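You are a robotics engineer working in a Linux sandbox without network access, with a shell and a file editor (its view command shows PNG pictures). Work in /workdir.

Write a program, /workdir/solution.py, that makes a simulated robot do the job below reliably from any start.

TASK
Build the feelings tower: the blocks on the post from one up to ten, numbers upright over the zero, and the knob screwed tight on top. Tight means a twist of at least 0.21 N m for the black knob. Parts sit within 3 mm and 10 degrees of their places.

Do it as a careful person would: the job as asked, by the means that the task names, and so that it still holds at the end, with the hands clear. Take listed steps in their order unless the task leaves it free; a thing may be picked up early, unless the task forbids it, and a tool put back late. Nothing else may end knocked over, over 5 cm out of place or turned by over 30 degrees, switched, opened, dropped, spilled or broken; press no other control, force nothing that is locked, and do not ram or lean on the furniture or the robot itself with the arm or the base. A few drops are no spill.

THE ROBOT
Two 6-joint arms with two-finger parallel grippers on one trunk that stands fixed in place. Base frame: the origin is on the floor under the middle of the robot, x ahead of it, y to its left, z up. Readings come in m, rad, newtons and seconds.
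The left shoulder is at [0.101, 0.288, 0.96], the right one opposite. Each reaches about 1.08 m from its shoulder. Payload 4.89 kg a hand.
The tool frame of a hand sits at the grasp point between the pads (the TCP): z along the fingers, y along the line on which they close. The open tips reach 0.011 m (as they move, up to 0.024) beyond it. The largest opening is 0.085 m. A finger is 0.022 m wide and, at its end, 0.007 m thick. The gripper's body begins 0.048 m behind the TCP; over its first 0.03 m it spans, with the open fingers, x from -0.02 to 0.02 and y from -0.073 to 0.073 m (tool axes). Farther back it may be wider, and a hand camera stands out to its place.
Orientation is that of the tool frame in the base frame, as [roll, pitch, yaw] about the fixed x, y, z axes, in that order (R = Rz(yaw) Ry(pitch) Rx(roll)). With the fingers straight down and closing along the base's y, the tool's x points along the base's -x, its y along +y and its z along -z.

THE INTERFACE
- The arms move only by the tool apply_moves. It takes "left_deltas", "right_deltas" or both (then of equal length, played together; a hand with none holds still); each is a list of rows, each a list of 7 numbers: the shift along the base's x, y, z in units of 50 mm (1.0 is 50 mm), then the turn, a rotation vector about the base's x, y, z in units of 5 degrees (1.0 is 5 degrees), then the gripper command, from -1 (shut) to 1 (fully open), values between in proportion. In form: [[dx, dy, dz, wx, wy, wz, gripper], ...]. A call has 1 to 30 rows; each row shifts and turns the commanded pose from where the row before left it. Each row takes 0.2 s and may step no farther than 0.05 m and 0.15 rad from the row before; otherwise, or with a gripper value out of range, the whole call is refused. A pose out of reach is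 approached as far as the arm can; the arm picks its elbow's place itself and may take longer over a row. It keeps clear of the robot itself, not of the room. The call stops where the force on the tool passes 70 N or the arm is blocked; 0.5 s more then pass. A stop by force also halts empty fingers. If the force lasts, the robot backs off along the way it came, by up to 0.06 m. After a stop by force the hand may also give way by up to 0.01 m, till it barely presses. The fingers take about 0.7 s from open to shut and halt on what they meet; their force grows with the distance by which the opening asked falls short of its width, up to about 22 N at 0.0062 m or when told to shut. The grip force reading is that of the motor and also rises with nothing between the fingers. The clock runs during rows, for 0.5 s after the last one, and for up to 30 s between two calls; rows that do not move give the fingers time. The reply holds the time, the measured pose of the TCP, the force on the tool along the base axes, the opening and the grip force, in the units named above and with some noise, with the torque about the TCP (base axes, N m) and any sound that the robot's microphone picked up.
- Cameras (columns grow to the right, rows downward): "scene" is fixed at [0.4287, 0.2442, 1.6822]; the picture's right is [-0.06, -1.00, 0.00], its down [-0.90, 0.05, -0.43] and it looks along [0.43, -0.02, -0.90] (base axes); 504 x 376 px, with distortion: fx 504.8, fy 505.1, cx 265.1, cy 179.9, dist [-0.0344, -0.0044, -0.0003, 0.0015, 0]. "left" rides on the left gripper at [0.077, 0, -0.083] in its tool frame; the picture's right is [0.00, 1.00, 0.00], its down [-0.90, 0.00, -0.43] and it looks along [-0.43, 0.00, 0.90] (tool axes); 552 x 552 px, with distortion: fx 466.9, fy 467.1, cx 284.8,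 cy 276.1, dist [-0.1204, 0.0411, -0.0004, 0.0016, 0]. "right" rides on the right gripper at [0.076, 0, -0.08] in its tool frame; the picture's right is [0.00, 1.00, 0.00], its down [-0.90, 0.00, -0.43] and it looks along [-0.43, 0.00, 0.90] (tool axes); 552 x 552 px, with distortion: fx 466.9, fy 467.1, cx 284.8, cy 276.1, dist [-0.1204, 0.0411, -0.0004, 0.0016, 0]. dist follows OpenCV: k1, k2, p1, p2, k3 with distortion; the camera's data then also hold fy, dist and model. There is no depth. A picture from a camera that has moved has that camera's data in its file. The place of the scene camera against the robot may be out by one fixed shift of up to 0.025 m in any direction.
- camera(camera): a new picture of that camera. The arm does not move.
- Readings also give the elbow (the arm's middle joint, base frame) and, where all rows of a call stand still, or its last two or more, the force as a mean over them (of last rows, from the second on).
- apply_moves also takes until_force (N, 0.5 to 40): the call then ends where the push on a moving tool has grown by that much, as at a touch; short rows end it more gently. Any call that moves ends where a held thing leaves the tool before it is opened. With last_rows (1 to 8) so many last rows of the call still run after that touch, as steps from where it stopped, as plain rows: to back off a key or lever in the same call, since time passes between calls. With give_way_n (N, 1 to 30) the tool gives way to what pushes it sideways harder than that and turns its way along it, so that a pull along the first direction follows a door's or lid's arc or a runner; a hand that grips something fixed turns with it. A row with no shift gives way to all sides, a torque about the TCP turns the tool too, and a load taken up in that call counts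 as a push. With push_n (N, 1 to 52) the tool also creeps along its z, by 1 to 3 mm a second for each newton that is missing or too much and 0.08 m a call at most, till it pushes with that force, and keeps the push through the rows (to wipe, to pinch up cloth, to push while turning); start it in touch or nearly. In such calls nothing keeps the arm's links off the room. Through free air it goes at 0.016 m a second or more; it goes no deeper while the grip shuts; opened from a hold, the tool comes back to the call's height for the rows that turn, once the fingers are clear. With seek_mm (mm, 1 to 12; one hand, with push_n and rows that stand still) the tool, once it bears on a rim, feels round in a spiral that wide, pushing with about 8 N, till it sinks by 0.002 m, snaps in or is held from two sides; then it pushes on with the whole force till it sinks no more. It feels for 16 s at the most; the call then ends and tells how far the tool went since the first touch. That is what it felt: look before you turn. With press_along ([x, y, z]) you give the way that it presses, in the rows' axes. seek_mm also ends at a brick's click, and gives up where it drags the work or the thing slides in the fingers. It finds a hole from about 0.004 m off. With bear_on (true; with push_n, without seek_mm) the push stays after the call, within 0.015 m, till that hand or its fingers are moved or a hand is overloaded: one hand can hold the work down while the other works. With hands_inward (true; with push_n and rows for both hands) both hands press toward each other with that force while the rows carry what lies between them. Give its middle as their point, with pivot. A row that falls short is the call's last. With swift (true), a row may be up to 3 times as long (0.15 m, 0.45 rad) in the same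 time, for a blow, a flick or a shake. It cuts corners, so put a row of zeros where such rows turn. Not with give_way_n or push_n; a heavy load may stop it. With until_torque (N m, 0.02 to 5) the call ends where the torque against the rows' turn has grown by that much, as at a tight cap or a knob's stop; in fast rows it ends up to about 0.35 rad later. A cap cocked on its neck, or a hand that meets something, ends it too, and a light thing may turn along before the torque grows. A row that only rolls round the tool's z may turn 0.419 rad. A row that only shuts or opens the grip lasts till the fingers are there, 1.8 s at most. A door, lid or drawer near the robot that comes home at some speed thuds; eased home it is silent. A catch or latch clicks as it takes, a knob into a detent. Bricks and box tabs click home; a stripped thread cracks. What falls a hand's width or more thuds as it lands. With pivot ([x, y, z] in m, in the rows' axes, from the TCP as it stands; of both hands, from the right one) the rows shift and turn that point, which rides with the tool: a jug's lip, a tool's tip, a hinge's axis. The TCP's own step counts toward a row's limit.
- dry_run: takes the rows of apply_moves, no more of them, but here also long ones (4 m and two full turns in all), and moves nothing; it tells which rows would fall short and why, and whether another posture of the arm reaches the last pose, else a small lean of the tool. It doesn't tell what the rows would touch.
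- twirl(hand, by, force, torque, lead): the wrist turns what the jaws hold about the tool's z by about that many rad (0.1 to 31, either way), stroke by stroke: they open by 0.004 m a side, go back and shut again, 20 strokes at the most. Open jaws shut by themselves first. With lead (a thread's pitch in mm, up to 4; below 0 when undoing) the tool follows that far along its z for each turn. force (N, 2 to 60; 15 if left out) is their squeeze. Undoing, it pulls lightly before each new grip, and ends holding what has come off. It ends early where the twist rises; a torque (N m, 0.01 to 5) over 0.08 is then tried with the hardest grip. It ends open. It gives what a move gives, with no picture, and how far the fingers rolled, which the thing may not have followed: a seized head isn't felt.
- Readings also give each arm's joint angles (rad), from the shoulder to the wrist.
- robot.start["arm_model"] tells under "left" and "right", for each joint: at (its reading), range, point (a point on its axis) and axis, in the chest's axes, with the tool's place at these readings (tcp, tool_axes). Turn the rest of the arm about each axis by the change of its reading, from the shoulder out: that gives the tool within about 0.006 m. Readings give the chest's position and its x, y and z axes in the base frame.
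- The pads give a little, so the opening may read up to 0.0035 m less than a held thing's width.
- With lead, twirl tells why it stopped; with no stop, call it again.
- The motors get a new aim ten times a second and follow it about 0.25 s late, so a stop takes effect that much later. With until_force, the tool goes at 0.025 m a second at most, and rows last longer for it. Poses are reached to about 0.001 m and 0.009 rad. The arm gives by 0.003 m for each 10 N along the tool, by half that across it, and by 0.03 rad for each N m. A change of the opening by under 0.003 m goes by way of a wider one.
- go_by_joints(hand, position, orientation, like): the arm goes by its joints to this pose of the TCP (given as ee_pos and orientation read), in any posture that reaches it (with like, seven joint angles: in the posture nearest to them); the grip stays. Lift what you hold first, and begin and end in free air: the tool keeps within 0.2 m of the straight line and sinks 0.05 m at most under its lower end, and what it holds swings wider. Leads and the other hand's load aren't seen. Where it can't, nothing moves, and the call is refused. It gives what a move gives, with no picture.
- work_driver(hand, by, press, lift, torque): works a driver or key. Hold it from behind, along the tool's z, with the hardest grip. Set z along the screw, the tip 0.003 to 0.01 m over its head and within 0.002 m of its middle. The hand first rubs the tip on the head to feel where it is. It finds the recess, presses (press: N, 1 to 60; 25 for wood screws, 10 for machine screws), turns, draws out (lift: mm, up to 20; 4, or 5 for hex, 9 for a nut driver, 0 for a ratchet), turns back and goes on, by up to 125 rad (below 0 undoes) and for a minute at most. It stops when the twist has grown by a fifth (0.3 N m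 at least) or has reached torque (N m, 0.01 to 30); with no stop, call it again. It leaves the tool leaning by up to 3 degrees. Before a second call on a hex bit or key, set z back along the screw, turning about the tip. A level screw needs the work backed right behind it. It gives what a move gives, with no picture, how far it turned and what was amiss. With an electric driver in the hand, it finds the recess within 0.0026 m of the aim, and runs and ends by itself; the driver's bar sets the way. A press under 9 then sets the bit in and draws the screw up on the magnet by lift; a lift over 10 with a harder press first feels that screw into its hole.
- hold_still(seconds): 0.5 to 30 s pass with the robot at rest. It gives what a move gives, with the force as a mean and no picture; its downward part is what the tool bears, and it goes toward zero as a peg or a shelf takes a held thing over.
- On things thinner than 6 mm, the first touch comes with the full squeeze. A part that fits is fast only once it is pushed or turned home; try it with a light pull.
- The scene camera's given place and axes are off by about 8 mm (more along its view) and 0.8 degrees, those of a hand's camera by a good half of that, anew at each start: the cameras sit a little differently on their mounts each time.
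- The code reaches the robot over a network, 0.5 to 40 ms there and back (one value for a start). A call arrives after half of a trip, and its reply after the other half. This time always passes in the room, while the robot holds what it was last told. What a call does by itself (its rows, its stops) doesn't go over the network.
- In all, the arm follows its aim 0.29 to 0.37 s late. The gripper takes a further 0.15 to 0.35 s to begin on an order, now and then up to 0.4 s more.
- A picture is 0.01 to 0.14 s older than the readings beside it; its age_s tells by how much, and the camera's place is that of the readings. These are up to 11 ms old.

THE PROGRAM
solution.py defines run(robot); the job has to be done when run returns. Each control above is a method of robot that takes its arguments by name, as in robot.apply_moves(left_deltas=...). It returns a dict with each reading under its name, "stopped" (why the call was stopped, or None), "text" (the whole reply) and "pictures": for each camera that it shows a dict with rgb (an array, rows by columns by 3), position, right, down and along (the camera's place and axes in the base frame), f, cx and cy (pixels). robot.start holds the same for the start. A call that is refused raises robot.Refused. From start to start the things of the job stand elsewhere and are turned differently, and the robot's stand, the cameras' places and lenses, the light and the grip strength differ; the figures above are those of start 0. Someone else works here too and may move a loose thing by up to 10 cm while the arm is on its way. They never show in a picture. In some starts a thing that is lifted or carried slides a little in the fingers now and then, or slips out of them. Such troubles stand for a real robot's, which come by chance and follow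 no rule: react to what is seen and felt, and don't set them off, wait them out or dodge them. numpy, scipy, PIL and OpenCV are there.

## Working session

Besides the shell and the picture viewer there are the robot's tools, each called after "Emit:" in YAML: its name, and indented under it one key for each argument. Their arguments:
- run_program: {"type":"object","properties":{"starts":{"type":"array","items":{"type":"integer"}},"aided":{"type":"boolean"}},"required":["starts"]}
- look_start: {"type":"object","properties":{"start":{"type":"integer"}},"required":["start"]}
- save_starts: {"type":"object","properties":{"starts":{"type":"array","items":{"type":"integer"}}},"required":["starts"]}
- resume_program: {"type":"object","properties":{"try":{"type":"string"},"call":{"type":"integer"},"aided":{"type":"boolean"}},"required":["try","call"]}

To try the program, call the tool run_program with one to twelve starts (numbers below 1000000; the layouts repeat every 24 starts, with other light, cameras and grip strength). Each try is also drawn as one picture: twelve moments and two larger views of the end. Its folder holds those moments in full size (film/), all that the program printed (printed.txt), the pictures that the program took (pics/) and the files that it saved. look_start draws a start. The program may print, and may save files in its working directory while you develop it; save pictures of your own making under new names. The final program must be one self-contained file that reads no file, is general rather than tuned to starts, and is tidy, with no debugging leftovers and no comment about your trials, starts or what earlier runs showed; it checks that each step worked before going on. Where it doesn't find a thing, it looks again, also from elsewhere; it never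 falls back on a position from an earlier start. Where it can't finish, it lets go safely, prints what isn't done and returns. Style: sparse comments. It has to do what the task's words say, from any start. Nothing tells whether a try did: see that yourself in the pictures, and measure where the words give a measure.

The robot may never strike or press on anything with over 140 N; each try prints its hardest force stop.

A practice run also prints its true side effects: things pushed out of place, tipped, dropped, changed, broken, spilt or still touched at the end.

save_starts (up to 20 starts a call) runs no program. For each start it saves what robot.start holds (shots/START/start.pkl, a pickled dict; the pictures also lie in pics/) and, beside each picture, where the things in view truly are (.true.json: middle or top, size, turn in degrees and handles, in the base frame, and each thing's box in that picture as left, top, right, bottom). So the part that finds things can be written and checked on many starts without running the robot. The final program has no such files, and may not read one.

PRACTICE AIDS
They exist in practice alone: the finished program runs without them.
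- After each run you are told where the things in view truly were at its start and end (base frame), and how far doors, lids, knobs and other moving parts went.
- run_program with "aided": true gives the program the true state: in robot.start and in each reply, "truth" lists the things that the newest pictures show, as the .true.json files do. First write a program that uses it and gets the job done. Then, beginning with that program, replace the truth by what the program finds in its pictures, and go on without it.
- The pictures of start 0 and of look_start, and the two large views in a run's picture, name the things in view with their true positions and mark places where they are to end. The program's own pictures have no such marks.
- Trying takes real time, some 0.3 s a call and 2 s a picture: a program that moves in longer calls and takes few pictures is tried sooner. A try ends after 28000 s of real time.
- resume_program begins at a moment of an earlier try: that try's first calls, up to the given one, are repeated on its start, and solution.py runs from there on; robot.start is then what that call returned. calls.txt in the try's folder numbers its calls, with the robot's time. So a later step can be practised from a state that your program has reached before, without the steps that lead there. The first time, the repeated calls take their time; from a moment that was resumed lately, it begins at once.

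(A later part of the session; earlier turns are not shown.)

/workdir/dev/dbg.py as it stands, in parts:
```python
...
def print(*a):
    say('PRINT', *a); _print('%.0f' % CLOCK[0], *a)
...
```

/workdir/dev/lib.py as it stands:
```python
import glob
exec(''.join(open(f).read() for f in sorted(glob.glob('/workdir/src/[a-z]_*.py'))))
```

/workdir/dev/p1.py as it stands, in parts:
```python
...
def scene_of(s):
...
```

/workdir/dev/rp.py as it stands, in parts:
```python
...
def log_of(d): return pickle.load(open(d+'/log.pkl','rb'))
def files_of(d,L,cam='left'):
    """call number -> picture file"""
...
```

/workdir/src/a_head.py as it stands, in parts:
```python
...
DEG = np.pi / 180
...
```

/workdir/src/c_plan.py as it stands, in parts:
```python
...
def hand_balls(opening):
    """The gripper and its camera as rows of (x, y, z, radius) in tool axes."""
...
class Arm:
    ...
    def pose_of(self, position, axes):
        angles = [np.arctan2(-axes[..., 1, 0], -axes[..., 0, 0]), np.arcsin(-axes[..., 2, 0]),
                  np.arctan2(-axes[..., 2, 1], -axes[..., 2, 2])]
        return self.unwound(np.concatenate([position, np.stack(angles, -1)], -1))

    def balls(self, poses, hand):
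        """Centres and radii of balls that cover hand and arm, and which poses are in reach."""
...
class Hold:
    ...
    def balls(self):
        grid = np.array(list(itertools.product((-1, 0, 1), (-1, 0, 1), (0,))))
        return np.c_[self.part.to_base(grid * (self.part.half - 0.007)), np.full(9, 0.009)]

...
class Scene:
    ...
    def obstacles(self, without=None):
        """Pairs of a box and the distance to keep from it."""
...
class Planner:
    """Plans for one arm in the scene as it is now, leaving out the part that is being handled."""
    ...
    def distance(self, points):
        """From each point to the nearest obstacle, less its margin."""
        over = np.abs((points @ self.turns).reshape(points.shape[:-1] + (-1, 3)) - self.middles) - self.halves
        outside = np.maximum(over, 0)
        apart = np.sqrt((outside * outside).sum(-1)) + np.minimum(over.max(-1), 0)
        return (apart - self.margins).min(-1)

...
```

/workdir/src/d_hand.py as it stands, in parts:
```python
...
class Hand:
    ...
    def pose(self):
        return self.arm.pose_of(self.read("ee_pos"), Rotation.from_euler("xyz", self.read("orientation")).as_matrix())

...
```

```bash
cd /workdir; grep -v "print \|route" runs/010_start24/trace.txt | sed -n 1,60p | cut -c1-200; echo; grep "INJECT\|TRUTH\|FOUND\|PRINT\|!!\|examine\|knob_gap\|twirl" runs/010_start29/trace.txt | cut -c1-230
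```

```text
   0.0 > survey
  21.8   fitted [knob[1153.0, 347.5, 740.5] yaw 0 up 1.00 knob[1132.0, 208.0, 740.5] yaw 0 up 1.00 knob[1127.5, 208.0, 740.5] yaw 0 up 1.00 ..26] [pic3 pic5 pic7 ..6] -> [[0.9697 4 knob[917.5, 109.8, 
  21.8  detect knob [pic3 pic5 pic7 ..6] -> True knob[917.5, 109.8, 740.5] yaw 1 up 1.00 cpu3
  21.8 > pick 1[936.9, 284.5, 738.8] yaw -111 up 1.00
  21.8  best_grasp 1[936.9, 284.5, 738.8] yaw -111 up 1.00 -> [(925.2 289.0 756.7|-21.1 35.0 0.0) hold[0.0, 0.0, 21.8]]  
  40.4  confirm 1 pic15 -> True 1[936.6, 284.1, 738.8] yaw -111 up 1.00 share 0.99 
  44.1  feel (924.9 288.5 756.7|-20.6 35.0 -0.0) 6 -> False (924.6 285.6 754.2|-21.0 35.2 0.0) F [0.9, 0.4, -0.1] 
  47.1  grip 0 -> None 0.04 
  48.4  inspect -> True hold[0.5, -0.2, 21.5] 1[934.7, 284.3, 801.5] yaw -110 up 1.00 share 0.87 
  48.4 > thread 1
  54.0 INJECT drop 1[798.5, 182.1, 967.1] yaw -98 up 1.00
  55.7 !! call 24 [('heard', 'thud, thud')]
  57.6 PRINT Trying again: block 1 slipped from the fingers
  57.6 > recover 1
  59.3  grip 0.056 -> None 0.0559 
  60.6 > search 1
  60.6   fitted [] [pic28] -> []  
  60.6  detect 1 [pic28] -> False None 
  60.6  fitted [1[808.3, 181.9, 766.8] yaw -97 up 1.00 1[808.3, 181.9, 945.8] yaw -97 up 1.00] [pic28] -> [[0 1 1[808.3, 181.9, 945.8] yaw -97 up 1.00]]  
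  66.5   fitted [] [pic30] -> []  
  66.5  detect 1 [pic30] -> False None 
  66.5  fitted [1[808.3, 181.9, 766.8] yaw -97 up 1.00 1[808.3, 181.9, 945.8] yaw -97 up 1.00] [pic30] -> [[0 1 1[808.3, 181.9, 945.8] yaw -97 up 1.00] [0 0.5833 1[808.3, 181.9, 766.8] yaw -97 up 1.00
  69.4   fitted [] [pic32] -> []  
  69.4  detect 1 [pic32] -> False None 
  69.4  fitted [1[808.3, 181.9, 766.8] yaw -97 up 1.00 1[808.3, 181.9, 945.8] yaw -97 up 1.00] [pic32] -> [[0 1 1[808.3, 181.9, 945.8] yaw -97 up 1.00] [0 0.7925 1[808.3, 181.9, 766.8] yaw -97 up 1.00
  73.3   fitted [] [pic34] -> []  
  73.3  detect 1 [pic34] -> False None 
  73.3  fitted [1[808.3, 181.9, 766.8] yaw -97 up 1.00 1[808.3, 181.9, 945.8] yaw -97 up 1.00] [pic34] -> [[0 0.8596 1[808.3, 181.9, 766.8] yaw -97 up 1.00] [0 0.7183 1[808.3, 181.9, 945.8] yaw -97 up
  76.0   fitted [] [pic36] -> []  
  76.0  detect 1 [pic36] -> False None 
  76.0  fitted [1[808.3, 181.9, 766.8] yaw -97 up 1.00 1[808.3, 181.9, 945.8] yaw -97 up 1.00] [pic36] -> [[0 1 1[808.3, 181.9, 945.8] yaw -97 up 1.00] [0 0.7931 1[808.3, 181.9, 766.8] yaw -97 up 1.00
  78.5   fitted [] [pic38] -> []  
  78.5  detect 1 [pic38] -> False None 
  78.5  fitted [1[808.3, 181.9, 766.8] yaw -97 up 1.00 1[808.3, 181.9, 945.8] yaw -97 up 1.00] [pic38] -> [[0 0.8676 1[808.3, 181.9, 945.8] yaw -97 up 1.00] [0 0.8302 1[808.3, 181.9, 766.8] yaw -97 up
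  80.9   fitted [] [pic40] -> []  
  80.9  detect 1 [pic40] -> False None 
  80.9  fitted [1[808.3, 181.9, 766.8] yaw -97 up 1.00 1[808.3, 181.9, 945.8] yaw -97 up 1.00] [pic40] -> [[0 0.7714 1[808.3, 181.9, 766.8] yaw -97 up 1.00]]  
  83.8   fitted [] [pic42] -> []  
  83.8  detect 1 [pic42] -> False None 
  83.8  fitted [1[808.3, 181.9, 766.8] yaw -97 up 1.00 1[808.3, 181.9, 945.8] yaw -97 up 1.00] [pic42] -> [[0 1 1[808.3, 181.9, 945.8] yaw -97 up 1.00]]  
  93.4   fitted [] [pic45] -> []  
  93.4  detect 1 [pic45] -> False None 
  93.4  fitted [1[808.3, 181.9, 766.8] yaw -97 up 1.00 1[808.3, 181.9, 945.8] yaw -97 up 1.00] [pic45] -> [[0 1 1[808.3, 181.9, 945.8] yaw -97 up 1.00] [0 0.6889 1[808.3, 181.9, 766.8] yaw -97 up 1.00
  98.2   fitted [] [pic47] -> []  
  98.2  detect 1 [pic47] -> False None 
  98.2  fitted [1[808.3, 181.9, 766.8] yaw -97 up 1.00 1[808.3, 181.9, 945.8] yaw -97 up 1.00] [pic47] -> [[0 1 1[808.3, 181.9, 945.8] yaw -97 up 1.00] [0 0.7833 1[808.3, 181.9, 766.8] yaw -97 up 1.00
 102.7   fitted [] [pic49] -> []  
 102.7  detect 1 [pic49] -> False None 
 102.7  fitted [1[808.3, 181.9, 766.8] yaw -97 up 1.00 1[808.3, 181.9, 945.8] yaw -97 up 1.00] [pic49] -> [[0 0.8519 1[808.3, 181.9, 766.8] yaw -97 up 1.00] [0 0.5595 1[808.3, 181.9, 945.8] yaw -97 up
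 105.9   fitted [] [pic51] -> []  
 105.9  detect 1 [pic51] -> False None 
 105.9  fitted [1[808.3, 181.9, 766.8] yaw -97 up 1.00 1[808.3, 181.9, 945.8] yaw -97 up 1.00] [pic51] -> [[0 0.5652 1[808.3, 181.9, 766.8] yaw -97 up 1.00]]  
 108.8   fitted [] [pic53] -> []  
 108.8  detect 1 [pic53] -> False None 
 108.8  fitted [1[808.3, 181.9, 766.8] yaw -97 up 1.00 1[808.3, 181.9, 945.8] yaw -97 up 1.00] [pic53] -> [[0 0.82 1[808.3, 181.9, 766.8] yaw -97 up 1.00]]  
 111.2   fitted [] [pic55] -> []  
 111.2  detect 1 [pic55] -> False None 
 111.2  fitted [1[808.3, 181.9, 766.8] yaw -97 up 1.00 1[808.3, 181.9, 945.8] yaw -97 up 1.00] [pic55] -> [[0 0.8391 1[808.3, 181.9, 766.8] yaw -97 up 1.00]]  
 113.6   fitted [] [pic57] -> []  
 113.6  detect 1 [pic57] -> False None 

  70.0 INJECT drop 1[778.3, 212.6, 965.9] yaw -81 up 1.00
  71.5 !! call 34 [('heard', 'thud')]
  73.3 PRINT Trying again: block 1 slipped from the fingers
  81.0  examine 1[632.5, 154.3, 739.3] yaw 164 up 1.00 pic40 -> True 1[633.2, 153.2, 739.3] yaw 74 up 1.00 
  81.0 TRUTH {'centre': [0.633, 0.153, 0.739], 'yaw': -106.0, 'tilt': 0, 'foot_top_z': [0.73, 0.748]}
  81.0 FOUND 1[633.2, 153.2, 739.3] yaw 74 up 1.00 [0. 0. 1.]
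 142.2 INJECT drop 2[726.6, 261.7, 931.6] yaw -72 up 1.00
 144.2 !! call 80 [('heard', 'thud')]
 145.9 PRINT Trying again: block 2 slipped from the fingers
 155.2  examine 2[725.8, 260.9, 739.4] yaw 108 up 1.00 pic86 -> True 2[725.4, 261.0, 739.4] yaw 108 up 1.00 
 155.2 TRUTH {'centre': [0.725, 0.262, 0.739], 'yaw': -72.0, 'tilt': 0, 'foot_top_z': [0.73, 0.748]}
 155.2 FOUND 2[725.4, 261.0, 739.4] yaw 108 up 1.00 [0. 0. 1.]
 226.6 INJECT drop 3[825.1, 219.8, 965.5] yaw -80 up 1.00
 228.2 !! call 132 [('heard', 'thud')]
 230.1 PRINT Trying again: block 3 slipped from the fingers
 244.1  examine 3[824.5, 220.1, 803.5] yaw -81 up 1.00 pic138 -> True 3[824.3, 220.2, 803.5] yaw -82 up 1.00 
 244.1 TRUTH {'centre': [0.824, 0.22, 0.803], 'yaw': -82.0, 'tilt': 0, 'foot_top_z': [0.794, 0.812]}
 244.1 FOUND 3[824.3, 220.2, 803.5] yaw -82 up 1.00 [0. 0. 1.]
 268.3 !! call 154 stopped in row 13 (left hand): the held thing left the tool; the commanded pose is now the measured one
 268.3 PRINT Trying again: block 4 slipped from the fingers
 273.1  examine 4[870.5, 386.9, 739.5] yaw 44 up 1.00 pic157 -> True 4[870.5, 386.9, 739.5] yaw 44 up 1.00 
 273.1 TRUTH {'centre': [0.87, 0.387, 0.739], 'yaw': -136.0, 'tilt': 0, 'foot_top_z': [0.73, 0.748]}
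 273.1 FOUND 4[870.5, 386.9, 739.5] yaw 44 up 1.00 [0. 0. 1.]
 302.8 INJECT drop 4[739.2, 231.3, 956.3] yaw -77 up 1.00
 304.0 !! call 179 [('heard', 'thud')]
 305.7 PRINT Trying again: block 4 slipped from the fingers
 315.3  examine 4[738.6, 231.1, 739.5] yaw 104 up 1.00 pic185 -> True 4[738.7, 231.0, 739.5] yaw 103 up 1.00 
 315.3 TRUTH {'centre': [0.738, 0.231, 0.739], 'yaw': -77.0, 'tilt': 0, 'foot_top_z': [0.73, 0.748]}
 315.3 FOUND 4[738.7, 231.0, 739.5] yaw 103 up 1.00 [0. 0. 1.]
 377.4 INJECT drop 5[723.3, 286.8, 870.2] yaw -37 up 1.00
 378.9 !! call 225 [('heard', 'thud')]
 380.7 PRINT Trying again: block 5 slipped from the fingers
 386.4  examine 5[722.1, 285.8, 739.5] yaw 143 up 1.00 pic229 -> True 5[722.3, 285.9, 739.5] yaw 143 up 1.00 
 386.4 TRUTH {'centre': [0.722, 0.286, 0.739], 'yaw': -37.0, 'tilt': 0, 'foot_top_z': [0.73, 0.748]}
 386.4 FOUND 5[722.3, 285.9, 739.5] yaw 143 up 1.00 [0. 0. 1.]
 422.6 INJECT drop 6[755.7, 208.1, 964.5] yaw -80 up 1.00
 424.0 !! call 258 [('heard', 'thud')]
 425.7 PRINT Trying again: block 6 slipped from the fingers
 436.7  examine 6[753.1, 204.3, 739.4] yaw 103 up 1.00 pic264 -> True 6[753.1, 203.8, 739.4] yaw 103 up 1.00 
 436.7 TRUTH {'centre': [0.752, 0.204, 0.739], 'yaw': -77.0, 'tilt': 0, 'foot_top_z': [0.73, 0.748]}
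 436.7 FOUND 6[753.1, 203.8, 739.4] yaw 103 up 1.00 [0. 0. 1.]
 499.2 INJECT drop 7[718.4, 217.2, 917.9] yaw -59 up 1.00
 500.5 !! call 305 [('heard', 'thud')]
 502.1 PRINT Trying again: block 7 slipped from the fingers
 510.4  examine 7[718.7, 217.3, 739.5] yaw 128 up 1.00 pic311 -> True 7[718.7, 216.5, 739.5] yaw 129 up 1.00 
 510.4 TRUTH {'centre': [0.718, 0.217, 0.739], 'yaw': -52.0, 'tilt': 0, 'foot_top_z': [0.73, 0.748]}
 510.4 FOUND 7[718.7, 216.5, 739.5] yaw 129 up 1.00 [0. 0. 1.]
 543.0 !! call 335 [('the left forearm leant on something, up to 8 N', '')]
 544.2 !! call 336 [('the left forearm leant on something, up to 7 N', '')]
 544.2 PRINT Trying again: the hand met something on its way down to block 8
 565.0 !! call 345 stopped in row 27 (left hand): the held thing left the tool; the commanded pose is now the measured one
 565.0 PRINT Trying again: block 8 slipped from the fingers
 570.6  examine 8[787.3, 66.3, 739.4] yaw 24 up 1.00 pic348 -> True 8[787.3, 66.3, 739.4] yaw 24 up 1.00 
 570.6 TRUTH {'centre': [0.787, 0.066, 0.739], 'yaw': -156.0, 'tilt': 0, 'foot_top_z': [0.73, 0.748]}
 570.6 FOUND 8[787.3, 66.3, 739.4] yaw 24 up 1.00 [0. 0. 1.]
 585.7 INJECT drop 8[782.0, 212.0, 965.1] yaw -81 up 1.00
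 587.2 !! call 360 [('heard', 'thud')]
 588.8 PRINT Trying again: block 8 slipped from the fingers
 610.8  examine 8[770.2, 220.4, 760.9] yaw 10 up 0.00 pic370 -> False None cpu4
 635.6  examine 8[768.9, 214.9, 760.9] yaw 7 up 0.00 pic384 -> True 8[780.7, 211.2, 767.9] yaw 101 up -1.00 cpu13
 635.6 TRUTH {'centre': [0.781, 0.211, 0.767], 'yaw': -81.0, 'tilt': 0, 'foot_top_z': [0.758, 0.776]}
 635.6 FOUND 8[780.7, 211.2, 767.9] yaw 101 up -1.00 [ 0.02  0.03 -1.  ]
 682.2 !! call 413 stopped in row 8 (left hand): the held thing left the tool; the commanded pose is now the measured one
 682.2 PRINT Trying again: block 9 slipped from the fingers
 687.3  examine 9[770.8, 422.2, 739.3] yaw 87 up 1.00 pic416 -> True 9[771.0, 422.2, 739.3] yaw 87 up 1.00 
 687.3 TRUTH {'centre': [0.771, 0.422, 0.739], 'yaw': 87.0, 'tilt': 0, 'foot_top_z': [0.73, 0.748]}
 687.3 FOUND 9[771.0, 422.2, 739.3] yaw 87 up 1.00 [0. 0. 1.]
 692.8 PRINT Trying again: block 9 lies otherwise than thought
 722.4 !! call 441 [('heard', 'thud')]
 722.4 !! call 441 stopped in row 12 (left hand): the held thing left the tool; the commanded pose is now the measured one
 722.4 PRINT Trying again: block 9 slipped from the fingers
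 728.2  examine 9[816.5, 420.9, 739.3] yaw 162 up 1.00 pic444 -> True 9[816.5, 420.8, 739.3] yaw 161 up 1.00 
 728.2 TRUTH {'centre': [0.816, 0.421, 0.739], 'yaw': -19.0, 'tilt': 180, 'foot_top_z': [0.73, 0.748]}
 728.2 FOUND 9[816.5, 420.8, 739.3] yaw 161 up 1.00 [0. 0. 1.]
 785.8 INJECT drop 9[824.5, 219.9, 964.8] yaw -81 up 1.00
 788.9 PRINT Trying again: block 9 slipped from the fingers
 794.4  examine 9[822.6, 219.4, 911.3] yaw -80 up 1.00 pic488 -> True 9[822.8, 219.7, 911.3] yaw -80 up 1.00 
 794.4 TRUTH {'centre': [0.823, 0.22, 0.91], 'yaw': -81.0, 'tilt': 0, 'foot_top_z': [0.901, 0.919]}
 794.4 FOUND 9[822.8, 219.7, 911.3] yaw -80 up 1.00 [0. 0. 1.]
 806.7 INJECT drop 10[686.6, 115.3, 866.3] yaw -28 up 0.99
 809.8 PRINT Trying again: block 10 slipped from the fingers
 823.0  examine 10[689.1, 113.7, 739.4] yaw 149 up 1.00 pic505 -> True 10[689.2, 113.4, 739.4] yaw 149 up 1.00 cpu3
 823.0 TRUTH {'centre': [0.689, 0.113, 0.739], 'yaw': -31.0, 'tilt': 0, 'foot_top_z': [0.73, 0.748]}
 823.0 FOUND 10[689.2, 113.4, 739.4] yaw 149 up 1.00 [0. 0. 1.]
 854.5 INJECT drop knob[732.1, 300.0, 909.8] yaw -46 up 1.00
 856.2 !! call 535 [('heard', 'thud')]
 857.8 PRINT Trying again: the knob slipped from the fingers
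 862.9  examine knob[727.0, 304.2, 741.1] yaw -0 up 1.00 pic539 -> True knob[727.1, 304.2, 741.1] yaw -0 up 1.00 
 862.9 TRUTH {'centre': [0.727, 0.304, 0.741], 'yaw': -64.0, 'tilt': 0, 'foot_top_z': [0.73, 0.751]}
 862.9 FOUND knob[727.1, 304.2, 741.1] yaw -0 up 1.00 [0. 0. 1.]
 930.3  twirl 12.57 0.15 -> False (823.9 219.5 972.6|-4.9 -0.6 -1.3) rolled 12.566 w 0.0435 
1006.1  twirl 15.71 0.34 -> False (824.3 219.0 972.1|-5.0 -0.7 -1.9) rolled 15.708 w 0.0435 
1055.5 !! call 560 the twist at the wrist rose to the torque asked for
1055.5  twirl 15.71 0.34 -> True (824.6 218.8 973.5|-24.6 -0.9 -2.3) rolled 9.303 w 0.0432 
1061.5  knob_gap -> -0.0007316  
1069.0 PRINT The tower is built and the knob is tight.
```

```bash
cd /workdir; grep -v "print \|fitted\|detect" runs/010_start29/trace.txt | awk '($1>244 && $1<270)||($1>535 && $1<566)||($1>670 && $1<723)' | cut -c1-190; grep "inspect" runs/010_start29/trace.txt | awk '{print $1,$5,$6,$7,$8,$12,$14,$16}' | head -70 | tail -45
```

```text
 244.1  examine 3[824.5, 220.1, 803.5] yaw -81 up 1.00 pic138 -> True 3[824.3, 220.2, 803.5] yaw -82 up 1.00 
 244.1 TRUTH {'centre': [0.824, 0.22, 0.803], 'yaw': -82.0, 'tilt': 0, 'foot_top_z': [0.794, 0.812]}
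 244.1 FOUND 3[824.3, 220.2, 803.5] yaw -82 up 1.00 [0. 0. 1.]
 244.1 route (804.9 297.2 936.4|-78.6 21.8 0.2) (862.9 330.1 1051.6|-55.5 19.9 0.0) 0.085 None -> [(862.9 330.1 1051.6|-55.5 19.9 0.0)]  
 246.3 confirm 3 pic142 -> True 3[824.0, 219.7, 802.1] yaw -82 up 1.00 share 0.79 
 246.3 route (862.7 329.8 1051.8|-55.3 20.0 -0.0) (861.5 302.8 928.0|-56.5 15.7 0.0) 0.085 None -> [(861.5 302.8 928.0|-56.5 15.7 0.0)]  
 248.3 confirm 3 pic144 -> True 3[823.9, 217.4, 800.2] yaw -82 up 1.00 share 0.85 
 248.3 route (861.0 302.8 928.5|-56.7 15.5 -0.2) (800.4 215.1 964.5|0.9 -0.8 0.0) 0.085 None -> [(861.0 302.8 988.5|-56.7 15.5 -0.2) (800.8 248.8 1008.6|-9.5 1.9 -0.1) (800.4 215.1 964.5|0.9
 252.5 confirm 3 pic146 -> True 3[824.2, 219.7, 802.0] yaw -82 up 1.00 share 0.85 
 252.5 > pick 4[931.7, 289.0, 739.5] yaw -164 up 1.00
 252.5  best_grasp 4[931.7, 289.0, 739.5] yaw -164 up 1.00 -> [(931.7 289.0 755.4|15.8 0.0 0.0) hold[0.0, 0.0, 15.9]]  
 252.5  route (800.6 214.7 964.3|1.1 -0.8 -0.0) (931.7 289.0 815.4|15.8 0.0 0.0) 0.054 None -> [(800.6 214.7 1008.5|1.1 -0.8 -0.0) (876.1 195.1 996.8|-9.3 -3.5 -0.0) (889.3 291.4 905.9|-18.4
 257.6  confirm 4 pic148 -> True 4[931.6, 289.2, 739.5] yaw -164 up 1.00 share 0.88 
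 261.3  feel (931.6 289.2 755.5|16.2 -0.0 -0.0) 6 -> False (931.7 288.4 756.1|16.2 0.1 0.1) F [0.2, 0.3, -0.4] 
 263.4  grip 0 -> None 0.0379 
 264.6  inspect -> True hold[0.2, -0.1, 16.0] 4[931.4, 289.1, 798.9] yaw -164 up 1.00 share 0.81 
 264.6 > thread 4
 264.6  > lay_down
 264.6   route (931.5 289.3 814.9|16.2 0.1 0.1) (910.0 343.7 785.6|63.9 0.3 0.0) 0.038 hold[0.2, -0.1, 16.0] -> [(857.8 395.6 822.6|34.3 11.1 0.0) (910.0 343.7 785.6|63.9 0.3 0.0)]  
 268.3 !! call 154 stopped in row 13 (left hand): the held thing left the tool; the commanded pose is now the measured one
 268.3 PRINT Trying again: block 4 slipped from the fingers
 268.3 > recover 4
 269.9  grip 0.054 -> None 0.0535 
 539.3  confirm 8 pic333 -> True 8[971.7, 150.0, 739.4] yaw 87 up 1.00 share 1.00 
 543.0 !! call 335 [('the left forearm leant on something, up to 8 N', '')]
 543.0  feel (962.9 150.5 754.0|-3.2 31.0 -0.0) 6 -> False (963.2 151.1 755.1|-3.0 31.1 -0.1) F [0.6, -0.4, 0.0] 
 544.2 !! call 336 [('the left forearm leant on something, up to 7 N', '')]
 544.2 PRINT Trying again: the hand met something on its way down to block 8
 544.2 > pick 8[972.3, 149.8, 739.4] yaw 87 up 1.00
 544.2  best_grasp 8[972.3, 149.8, 739.4] yaw 87 up 1.00 -> [(969.5 164.3 757.0|-79.1 40.0 0.0) hold[-0.0, -0.0, 23.0]]  
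 544.2  route (962.6 150.4 813.5|-3.2 31.1 0.5) (969.5 164.3 817.0|-79.1 40.0 0.0) 0.06065 None -> [(979.7 137.4 931.7|-17.0 30.6 0.1) (967.4 87.7 920.7|-49.2 27.9 0.1) (969.5 164.3 817.0|-7
 550.3  confirm 8 pic339 -> True 8[971.9, 149.2, 739.4] yaw 87 up 1.00 share 1.00 
 553.5  feel (969.0 163.8 757.0|-78.7 40.0 -0.0) 6 -> False (969.9 163.9 756.8|-79.1 39.9 -0.1) F [0.0, -0.3, 0.3] 
 555.6  grip 0 -> None 0.038 
 556.8  inspect -> True hold[-0.4, 0.1, 24.0] 8[973.2, 148.1, 797.8] yaw 101 up 1.00 share 0.87 
 556.8 > thread 8
 556.8  > lay_down
 556.8   route (970.1 163.5 816.0|-78.4 39.9 0.4) (775.7 57.2 787.6|23.5 39.7 0.0) 0.038 hold[-0.4, 0.1, 24.0] -> [(970.1 163.5 826.0|-78.4 39.9 0.4) (935.3 97.8 983.0|-72.7 34.0 0.2) (775.7
 565.0 !! call 345 stopped in row 27 (left hand): the held thing left the tool; the commanded pose is now the measured one
 565.0 PRINT Trying again: block 8 slipped from the fingers
 565.0 > recover 8
 673.3  confirm 9 pic407 -> True 9[774.0, 421.1, 739.3] yaw 97 up 1.00 share 0.97 
 676.9  feel (774.3 418.7 756.6|97.3 8.0 -0.0) 6 -> False (774.6 418.5 756.8|97.2 8.1 0.1) F [0.0, 1.2, -0.3] 
 678.7  grip 0 -> None 0.0376 
 680.0  inspect -> True hold[-0.3, -0.0, 18.2] 9[774.4, 421.5, 798.7] yaw 98 up 1.00 share 0.71 
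 680.0 > thread 9
 680.0  > lay_down
 680.0   route (774.7 418.7 816.7|97.6 7.9 0.0) (767.5 422.1 787.3|31.2 8.0 0.0) 0.038 hold[-0.3, -0.0, 18.2] -> [(767.5 422.1 787.3|31.2 8.0 0.0)]  
 682.2 !! call 413 stopped in row 8 (left hand): the held thing left the tool; the commanded pose is now the measured one
 682.2 PRINT Trying again: block 9 slipped from the fingers
 682.2 > recover 9
 683.7  grip 0.054 -> None 0.0544 
 684.7 > search 9
 684.7   route (770.1 421.2 817.9|55.1 8.2 0.1) (783.1 369.9 917.4|80.0 3.3 0.0) 0.085 None -> [(783.1 369.9 917.4|80.0 3.3 0.0)]  
 687.3  examine 9[770.8, 422.2, 739.3] yaw 87 up 1.00 pic416 -> True 9[771.0, 422.2, 739.3] yaw 87 up 1.00 
 687.3 TRUTH {'centre': [0.771, 0.422, 0.739], 'yaw': 87.0, 'tilt': 0, 'foot_top_z': [0.73, 0.748]}
 687.3 FOUND 9[771.0, 422.2, 739.3] yaw 87 up 1.00 [0. 0. 1.]
 687.3 > pick 9[771.0, 422.2, 739.3] yaw 87 up 1.00
 687.3  best_grasp 9[771.0, 422.2, 739.3] yaw 87 up 1.00 -> [(770.8 419.8 756.6|87.0 8.0 0.0) hold[-0.0, 0.0, 17.4]]  
 687.3  route (783.3 369.3 917.1|80.1 3.0 -0.1) (770.8 419.8 816.6|87.0 8.0 0.0) 0.054 None -> [(770.8 419.8 816.6|87.0 8.0 0.0)]  
 689.7  route (770.5 419.6 816.4|86.6 8.1 -0.1) (831.9 429.5 826.7|138.5 18.5 0.0) 0.085 None -> [(831.9 429.5 826.7|138.5 18.5 0.0)]  
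 692.8  confirm 9 pic422 -> True 9[812.4, 456.5, 739.3] yaw 96 up 1.00 share 0.88 
 692.8 PRINT Trying again: block 9 lies otherwise than thought
 692.8 > pick 9[812.4, 456.5, 739.3] yaw 96 up 1.00
 692.8  best_grasp 9[812.4, 456.5, 739.3] yaw 96 up 1.00 -> [(813.0 451.3 757.4|96.4 16.0 0.0) hold[0.0, -0.0, 18.8]]  
 692.8  route (831.7 429.8 826.4|138.7 18.5 0.4) (813.0 451.3 817.4|96.4 16.0 0.0) 0.054 None -> [(813.0 451.3 817.4|96.4 16.0 0.0)]  
 695.5  confirm 9 pic424 -> True 9[812.3, 456.8, 739.3] yaw 96 up 1.00 share 0.96 
 698.6  feel (812.9 451.7 757.4|96.5 16.0 -0.0) 6 -> False (812.5 451.6 757.3|96.6 16.3 -0.2) F [1.2, -0.2, -0.3] 
 700.1  grip 0 -> None 0.0379 
 701.5  inspect -> True hold[-0.1, 0.0, 19.6] 9[811.4, 457.3, 799.0] yaw 97 up 1.00 share 0.71 
 701.5 > thread 9
 701.5  > lay_down
 701.5   route (812.1 451.9 817.8|96.6 15.8 -0.0) (806.6 458.9 788.1|53.6 16.6 0.0) 0.038 hold[-0.1, 0.0, 19.6] -> [(806.6 458.9 788.1|53.6 16.6 0.0)]  
 705.9   feel (806.6 458.9 757.1|53.6 16.6 0.0) 4 -> False (807.5 458.2 757.8|53.6 16.7 -0.3) F [-0.3, 0.1, 0.7] 
 706.9   grip 0.054 -> None 0.0544 
 708.2 > pick 9[810.8, 462.9, 739.3] yaw 54 up 1.00
 708.2  best_grasp 9[810.8, 462.9, 739.3] yaw 54 up 1.00 -> [(819.5 456.5 753.2|143.7 38.0 0.0) hold[0.0, -0.0, 17.6]]  
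 708.2  route (806.2 458.2 817.5|53.1 16.7 -0.3) (819.5 456.5 813.2|143.7 38.0 0.0) 0.08 None -> [(819.5 456.5 813.2|143.7 38.0 0.0)]  
 712.1  confirm 9 pic435 -> True 9[810.5, 462.7, 739.3] yaw 53 up 1.00 share 0.98 
 715.2  feel (819.2 456.3 753.2|143.5 38.0 0.0) 6 -> False (818.8 456.7 753.3|143.3 38.0 -0.2) F [0.1, -0.2, -0.2] 
 717.1  grip 0 -> None 0.0638 
 718.4  inspect -> True hold[0.5, 0.3, 17.7] 9[810.0, 462.1, 799.0] yaw 54 up 1.00 share 0.91 
 718.4 > thread 9
 718.4  route (818.7 456.1 813.3|143.9 38.0 0.3) (725.4 202.6 979.6|9.7 38.1 0.0) 0.064 hold[0.5, 0.3, 17.7] -> [(805.5 378.3 920.2|34.9 25.9 0.2) (725.4 202.6 979.6|9.7 38.1 0.0)]  
 722.4 !! call 441 [('heard', 'thud')]
 722.4 !! call 441 stopped in row 12 (left hand): the held thing left the tool; the commanded pose is now the measured one
 722.4 PRINT Trying again: block 9 slipped from the fingers
 722.4 > recover 9
196.7 hold[0.2, -0.1, 15.5] 3[883.5, 96 1.00 0.80
221.0 hold[0.2, -0.1, 22.0] 3[890.5, -43 1.00 0.94
225.0 hold[0.3, -0.1, 21.9] 3[735.9, -81 1.00 0.86
226.6 hold[0.2, 0.2, 21.9] 3[825.1, -80 1.00 0.87
264.6 hold[0.2, -0.1, 16.0] 4[931.4, -164 1.00 0.81
282.2 hold[0.9, -0.3, 15.6] 4[871.2, -136 1.00 0.84
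300.1 hold[-0.2, -0.1, 22.1] 4[870.6, -93 1.00 0.86
325.5 hold[0.5, -0.1, 20.4] 4[737.3, -77 1.00 0.84
327.7 hold[0.7, 0.2, 20.7] 4[735.8, -80 1.00 0.85
329.3 hold[0.5, -0.4, 20.3] 4[823.8, -80 1.00 0.85
351.0 hold[1.4, -0.0, 13.8] 5[703.4, 130 1.00 0.74
375.4 hold[-0.8, -0.2, 21.0] 5[710.3, -5 1.00 0.87
395.8 hold[0.2, 0.1, 21.1] 5[720.9, -37 1.00 0.90
398.2 hold[0.3, 0.1, 21.6] 5[735.4, -81 1.00 0.90
399.8 hold[0.4, -0.1, 21.5] 5[824.4, -81 1.00 0.91
419.3 hold[-0.2, -0.1, 19.5] 6[678.4, -93 1.00 0.84
451.1 hold[0.0, -0.2, 19.8] 6[753.2, -77 1.00 0.86
453.3 hold[-0.2, -0.1, 19.7] 6[735.0, -80 1.00 0.87
455.1 hold[0.3, -0.1, 20.0] 6[825.4, -80 1.00 0.87
477.1 hold[-1.2, 0.1, 16.8] 7[641.3, -91 1.00 0.86
496.6 hold[-1.1, -0.1, 19.0] 7[669.7, -3 1.00 0.88
519.6 hold[-1.6, -0.0, 18.8] 7[719.5, -51 1.00 0.87
521.8 hold[-1.5, -0.2, 19.1] 7[736.0, -80 1.00 0.88
523.6 hold[-1.7, -0.2, 18.9] 7[824.3, -80 1.00 0.88
556.8 hold[-0.4, 0.1, 24.0] 8[973.2, 101 1.00 0.87
581.0 hold[0.5, 0.5, 18.6] 8[787.2, -156 1.00 0.86
656.1 hold[0.3, 0.3, 18.8] 8[781.4, -80 1.00 0.86
658.1 hold[0.1, 0.1, 18.7] 8[736.8, -80 1.00 0.86
659.7 hold[0.0, 0.1, 18.6] 8[824.1, -80 1.00 0.86
680.0 hold[-0.3, -0.0, 18.2] 9[774.4, 98 1.00 0.71
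701.5 hold[-0.1, 0.0, 19.6] 9[811.4, 97 1.00 0.71
718.4 hold[0.5, 0.3, 17.7] 9[810.0, 54 1.00 0.91
739.0 hold[-0.2, 0.1, 18.1] 9[815.6, -19 -1.00 0.99
758.9 hold[0.3, -0.2, 18.9] 9[731.3, -85 0.01 0.96
778.4 hold[0.0, -0.2, 16.5] 9[729.6, -85 1.00 0.94
781.0 hold[-0.1, -0.2, 17.0] 9[736.1, -80 1.00 0.89
782.5 hold[-0.2, -0.2, 16.7] 9[825.1, -80 1.00 0.90
804.6 hold[2.2, 0.0, 19.4] 10[649.4, 9 0.98 0.82
834.8 hold[0.2, -0.1, 17.8] 10[689.8, -31 1.00 0.96
837.2 hold[0.1, -0.1, 17.8] 10[735.1, -80 1.00 0.95
838.9 hold[0.1, -0.5, 18.1] 10[823.8, -80 1.00 0.96
852.8 hold[-1.3, 0.0, 20.1] knob[638.0, -39 1.00 0.85
871.2 hold[-1.4, -0.4, 19.4] knob[727.9, -2 1.00 0.92
874.1 hold[-2.1, -0.5, 19.6] knob[793.8, -8 1.00 0.84
875.4 hold[-1.1, 0.0, 19.0] knob[825.4, -9 1.00 0.70
```

```bash
cd /workdir; cat > dev/k5.py <<'EOF'
from rp import *
from p1 import *
L=log_of('runs/010_start29');sc=scene_of(5);sc.stacked=7
for n in range(1,9): sc.loose.pop(n)
arm=Arm(L[0][2],'left');P=Planner(sc,arm)
for i in (334,335,336):
    o=L[i][2];pose=arm.pose_of(np.array(o['left_ee_pos']),Rotation.from_euler('xyz',o['left_orientation']).as_matrix())
    c,r,ok=arm.balls(pose[None],hand_balls(.054));c=c[0]
    print(i,(pose[:3]*1e3).round(),(pose[3:]/DEG).round(),o['left_joint angles'],o['left_elbow'],[k for k in o if 'leant' in k])
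    for b,m in sc.obstacles():
        d=b.distance(c)-r
        if d.min()<.02: print('   ',getattr(b,'name',None) or (b.half*2).round(3),int(d.argmin())-len(hand_balls(.054)),round(d.min()*1e3,1),c[d.argmin()].round(3))
F=files_of('runs/010_start29',L);print([F[i] for i in F if 368<i<392])
EOF
python dev/k5.py; grep -v "route" runs/010_start29/trace.txt | awk '($1>588 && $1<660)' | cut -c1-330 | grep -v "detect"|head -50; cat dev/k4.py | head -40
```

```text
334 [963. 150. 782.] [-3. 31. -0.] [0.162, 1.141, 0.0, 0.96, 2.641, 1.628, 0.094] [0.4386, 0.347, 1.1405] []
    [0.014 0.014 0.19 ] 8 10.1 [0.763 0.227 0.938]
    5 -23 19.9 [0.837 0.162 0.827]
    7 10 17.4 [0.774 0.295 0.938]
335 [963. 151. 755.] [-3. 31. -0.] [0.162, 1.183, 0.0, 0.951, 2.676, 1.628, 0.094] [0.4465, 0.3479, 1.1167] ['the left forearm leant on something, up to 8 N']
    [0.014 0.014 0.19 ] 6 7.7 [0.809 0.162 0.944]
    6 10 13.0 [0.774 0.296 0.911]
    7 9 1.0 [0.768 0.258 0.911]
336 [963. 150. 814.] [-3. 31.  0.] [0.159, 1.096, 0.0, 0.967, 2.604, 1.616, 0.089] [0.4329, 0.3517, 1.1547] ['the left forearm leant on something, up to 7 N']
    [0.014 0.014 0.19 ] 8 14.7 [0.762 0.23  0.969]
    5 -23 19.8 [0.837 0.164 0.859]
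    6 -23 16.5 [0.837 0.164 0.859]
    7 -23 16.0 [0.837 0.164 0.859]
['runs/010_start29/pics/415_left.png', 'runs/010_start29/pics/417_left.png', 'runs/010_start29/pics/419_left.png', 'runs/010_start29/pics/422_left.png', 'runs/010_start29/pics/424_left.png', 'runs/010_start29/pics/426_left.png', 'runs/010_start29/pics/428_left.png', 'runs/010_start29/pics/430_left.png', 'runs/010_start29/pics/432_left.png', 'runs/010_start29/pics/434_left.png', 'runs/010_start29/pics/437_left.png']
 588.8 PRINT Trying again: block 8 slipped from the fingers
 588.8 > recover 8
 590.5  grip 0.077 -> None 0.0778 
 591.5 > search 8
 591.5   fitted [] [pic364] -> []  
 591.5  fitted [8[824.6, 219.7, 893.4] yaw -80 up 1.00 8[824.6, 219.7, 946.4] yaw -80 up 1.00] [pic364] -> [[0 1 8[824.6, 219.7, 946.4] yaw -80 up 1.00] [0 0.56 8[824.6, 219.7, 893.4] yaw -80 up 1.00]]  
 597.3   fitted [8[778.0, 212.5, 739.4] yaw 98 up 1.00 8[778.0, 212.5, 739.4] yaw 98 up 1.00] [pic366] -> []  
 597.3  fitted [8[778.0, 212.5, 739.4] yaw 98 up 1.00 8[787.0, 212.5, 749.4] yaw 98 up 0.00 8[778.0, 230.5, 760.9] yaw 105 up 0.00 ..8] [pic366] -> [[0 1 8[824.6, 219.7, 893.4] yaw -80 up 1.00] [0 1 8[824.6, 219.7, 946.4] yaw -80 up 1.00]]  
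 602.1   fitted [8[802.0, 191.5, 739.4] yaw 98 up 1.00 8[802.0, 191.5, 739.4] yaw 98 up 1.00] [pic368] -> []  
 602.1  fitted [8[802.0, 191.5, 739.4] yaw 98 up 1.00 8[794.5, 200.5, 749.4] yaw 90 up 0.00 8[776.5, 218.5, 760.9] yaw 0 up 0.00 ..8] [pic368] -> []  
 605.0   fitted [8[815.5, 217.0, 739.4] yaw 98 up 1.00 8[817.0, 217.0, 739.4] yaw 98 up 1.00] [pic370] -> []  
 605.0  fitted [8[815.5, 217.0, 739.4] yaw 98 up 1.00 8[799.0, 214.0, 749.4] yaw 98 up 0.00 8[770.2, 220.4, 760.9] yaw 10 up 0.00 ..8] [pic370] -> [[0.4 1 8[770.2, 220.4, 760.9] yaw 10 up 0.00]]  
 608.5    fitted [8[812.5, 229.0, 739.4] yaw 98 up 1.00] [pic372] -> []  
 608.5   fitted [8[770.5, 220.6, 760.9] yaw 10 up 0.00 8[812.5, 229.0, 739.4] yaw 98 up 1.00 8[799.0, 223.0, 749.4] yaw 98 up 0.00 ..4] [pic370 pic372] -> [[0.3657 1.885 8[770.5, 220.6, 760.9] yaw 10 up 0.00]]  
 610.8    fitted [8[802.0, 230.5, 739.4] yaw 105 up 1.00 8[803.5, 232.0, 739.4] yaw 98 up 1.00] [pic374] -> []  
 610.8   fitted [8[770.4, 220.7, 760.9] yaw 11 up 0.00 8[802.0, 230.5, 739.4] yaw 105 up 1.00 8[793.0, 223.0, 749.4] yaw 105 up 0.00 ..7] [pic370 pic372 pic374] -> [[0.285 2.765 8[770.4, 220.7, 760.9] yaw 11 up 0.00] [0.2102 2.769 8[773.8, 200.3, 760.9] yaw 9 up 0.00]]  
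 610.8   fitted [8[771.4, 223.3, 757.2] yaw 176 up -0.29 8[796.0, 221.5, 756.4] yaw -164 up 0.39 8[796.0, 221.5, 756.4] yaw -54 up -0.24 ..81] [pic370 pic372 pic374] array [16 8 4 ..4] -> []  
 610.8  examine 8[770.2, 220.4, 760.9] yaw 10 up 0.00 pic370 -> False None cpu4
 615.5   fitted [8[802.0, 250.0, 739.4] yaw 105 up 1.00 8[802.0, 250.0, 739.4] yaw 105 up 1.00] [pic376] -> []  
 615.5  fitted [8[802.0, 250.0, 739.4] yaw 105 up 1.00 8[791.5, 230.5, 749.4] yaw 120 up 0.00 8[778.5, 195.4, 760.9] yaw 10 up 0.00 ..8] [pic376] -> [[0 0.5789 8[824.6, 219.7, 893.4] yaw -80 up 1.00]]  
 617.8   fitted [8[788.5, 236.5, 739.4] yaw 105 up 1.00 8[788.5, 236.5, 739.4] yaw 105 up 1.00] [pic378] -> []  
 617.8  fitted [8[788.5, 236.5, 739.4] yaw 105 up 1.00 8[785.5, 224.5, 749.4] yaw 128 up 0.00 8[781.0, 208.0, 760.9] yaw 98 up 0.00 ..8] [pic378] -> [[0 1 8[824.6, 219.7, 946.4] yaw -80 up 1.00] [0 0.5778 8[824.6, 219.7, 893.4] yaw -80 up 1.00]]  
 622.0   fitted [8[782.5, 220.0, 739.4] yaw 98 up 1.00 8[782.5, 220.0, 739.4] yaw 98 up 1.00] [pic380] -> []  
 622.0  fitted [8[782.5, 220.0, 739.4] yaw 98 up 1.00 8[782.5, 217.0, 749.4] yaw 128 up 0.00 8[781.0, 212.5, 760.9] yaw 45 up 0.00 ..8] [pic380] -> [[0 0.6825 8[824.6, 219.7, 893.4] yaw -80 up 1.00]]  
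 627.3   fitted [8[814.0, 226.0, 739.4] yaw 90 up 1.00 8[815.5, 229.0, 739.4] yaw 98 up 1.00 8[812.5, 229.0, 739.4] yaw 98 up 1.00] [pic382] -> []  
 627.3  fitted [8[814.0, 226.0, 739.4] yaw 90 up 1.00 8[799.0, 218.5, 749.4] yaw 98 up 0.00 8[758.5, 202.0, 760.9] yaw 0 up 0.00 ..11] [pic382] -> [[0.117 1 8[761.3, 219.8, 760.9] yaw -33 up 0.00] [0.11 1 8[754.2, 210.7, 760.9] yaw -170 up 0.00] [0 1 8[758.5, 202.0, 760.9] yaw 0 up 0.00]]  
 630.1   fitted [8[823.0, 194.5, 739.4] yaw 98 up 1.00 8[824.5, 193.0, 739.4] yaw 98 up 1.00 8[823.0, 193.0, 739.4] yaw 98 up 1.00] [pic384] -> []  
 630.1  fitted [8[823.0, 194.5, 739.4] yaw 98 up 1.00 8[802.0, 200.5, 749.4] yaw 90 up 0.00 8[768.1, 216.2, 760.9] yaw 8 up 0.00 ..10] [pic384] -> [[0.274 0.8795 8[768.9, 214.9, 760.9] yaw 7 up 0.00] [0.2195 1 8[768.1, 216.2, 760.9] yaw 8 up 0.00]]  
 632.6    fitted [8[800.5, 197.5, 739.4] yaw 98 up 1.00 8[800.5, 199.0, 739.4] yaw 98 up 1.00] [pic386] -> []  
 632.6   fitted [8[768.7, 216.3, 760.9] yaw 7 up 0.00 8[800.5, 197.5, 739.4] yaw 98 up 1.00 8[793.0, 202.0, 749.4] yaw 82 up 0.00 ..7] [pic384 pic386] -> [[0.1929 1.773 8[768.7, 216.3, 760.9] yaw 7 up 0.00]]  
 635.6    fitted [8[809.5, 218.5, 739.4] yaw 98 up 1.00 8[808.0, 217.0, 739.4] yaw 98 up 1.00] [pic388] -> []  
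 635.6   fitted [8[770.7, 216.9, 760.9] yaw -6 up 0.00 8[809.5, 218.5, 739.4] yaw 98 up 1.00 8[796.0, 214.0, 749.4] yaw 98 up 0.00 ..7] [pic384 pic386 pic388] -> [[0.11 2.774 8[769.2, 204.6, 760.9] yaw 178 up 0.00] [0.09607 2.72 8[770.7, 216.9, 760.9] yaw -6 up 0.00]]  
 635.6   fitted [8[773.2, 215.5, 767.7] yaw -20 up 0.23 8[792.3, 202.0, 746.2] yaw -15 up -0.03 8[790.0, 224.8, 763.4] yaw -127 up -0.82 ..81] [pic384 pic386 pic388] array [16 8 4 ..4] -> [[0.9039 3 8[780.7, 211.2, 767.9] yaw 101 up -1.00] [0.9004 3 8[780.6, 211.2, 768.0] yaw -79 up 1.00] [0.9 3 8[780.7, 211.2, 767.9] yaw 101 up
 635.6  examine 8[768.9, 214.9, 760.9] yaw 7 up 0.00 pic384 -> True 8[780.7, 211.2, 767.9] yaw 101 up -1.00 cpu13
 635.6 TRUTH {'centre': [0.781, 0.211, 0.767], 'yaw': -81.0, 'tilt': 0, 'foot_top_z': [0.758, 0.776]}
 635.6 FOUND 8[780.7, 211.2, 767.9] yaw 101 up -1.00 [ 0.02  0.03 -1.  ]
 635.6 print 8[780.7, 211.2, 767.9] yaw -79 up 1.00 lead 0.91
 635.6 > pick 8[780.7, 211.2, 767.9] yaw -79 up 1.00
 635.6  best_grasp 8[780.7, 211.2, 767.9] yaw -79 up 1.00 -> [(769.8 208.8 782.2|9.9 38.0 -1.5) hold[-0.0, 0.0, 18.1]]  
 649.5  confirm 8 pic390 -> True 8[781.0, 211.4, 767.5] yaw -80 up 1.00 share 0.93 
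 649.5  print 8[781.0, 211.4, 767.5] yaw -80 up 1.00 lead 1.03
 652.8  feel (770.2 209.4 781.9|9.6 37.5 -0.6) 6 -> False (769.9 209.9 782.4|9.7 37.5 -0.6) F [-1.1, 0.0, 0.2] 
 654.8  grip 0 -> None 0.0607 
 656.1   print 8[781.4, 213.0, 826.3] yaw -80 up 1.00 lead 1.05
 656.1  inspect -> True hold[0.3, 0.3, 18.8] 8[781.4, 213.0, 826.3] yaw -80 up 1.00 share 0.86 
 656.1 > thread 8
 658.1   print 8[736.8, 203.7, 964.7] yaw -80 up 1.00 lead 1.05
 658.1  inspect -> True hold[0.1, 0.1, 18.7] 8[736.8, 203.7, 964.7] yaw -80 up 1.00 share 0.86 
 658.1  confirm stand pic397 -> True stand[824.4, 219.8, 747.9] yaw -80 up 1.00 share 1.00 
 659.7   print 8[824.1, 220.0, 965.7] yaw -80 up 1.00 lead 1.05
from rp import *
d='runs/008_start28';R=Replay(d);job=Job(R);job.survey();sc=job.scene;L=R.L;arm=job.hand.arm
print(arm.base,sc.speaker.centre)
sp=sc.speaker;g=np.array(list(itertools.product(np.linspace(-1,1,36),np.linspace(-1,1,36),np.linspace(-1,1,62))));g=g[np.abs(g).max(1)>.999];pts=sp.to_base(g*sp.half)
for i in (14,15,16,17,18,19,24,25,26,27,28,29):
    o=L[i][2];pose=arm.pose_of(np.array(o['left_ee_pos']),Rotation.from_euler('xyz',o['left_orientation']).as_matrix());A=tool_axes(pose)
    h=hand_balls(0);loc=(pts-pose[:3])@A;D=cdist(loc,h[:,:3])-h[:,3];k=D.min(1).argmin()
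    F=np.array(o['left_force']);M=np.array(o['left_moment'])
    print(i,o['left_ee_pos'],'clear %.3f'%D.min(),'at',loc[k].round(3),'F',F,'M',M,'Ftool',(F@A).round(1),'Mtool',(M@A).round(2),o['left_grip_width'],(o['stopped'] or '')[:30])
for p in ([.955,-.02,.772,-170*DEG,0,0],[.945,-.02,.772,-170*DEG,0,0],[.955,-.02,.772,148*DEG,0,0],[.93,-.02,.772,-170*DEG,0,0]):
    print(p[:3],arm.balls(np.array([p]),hand_balls(0))[2])
```

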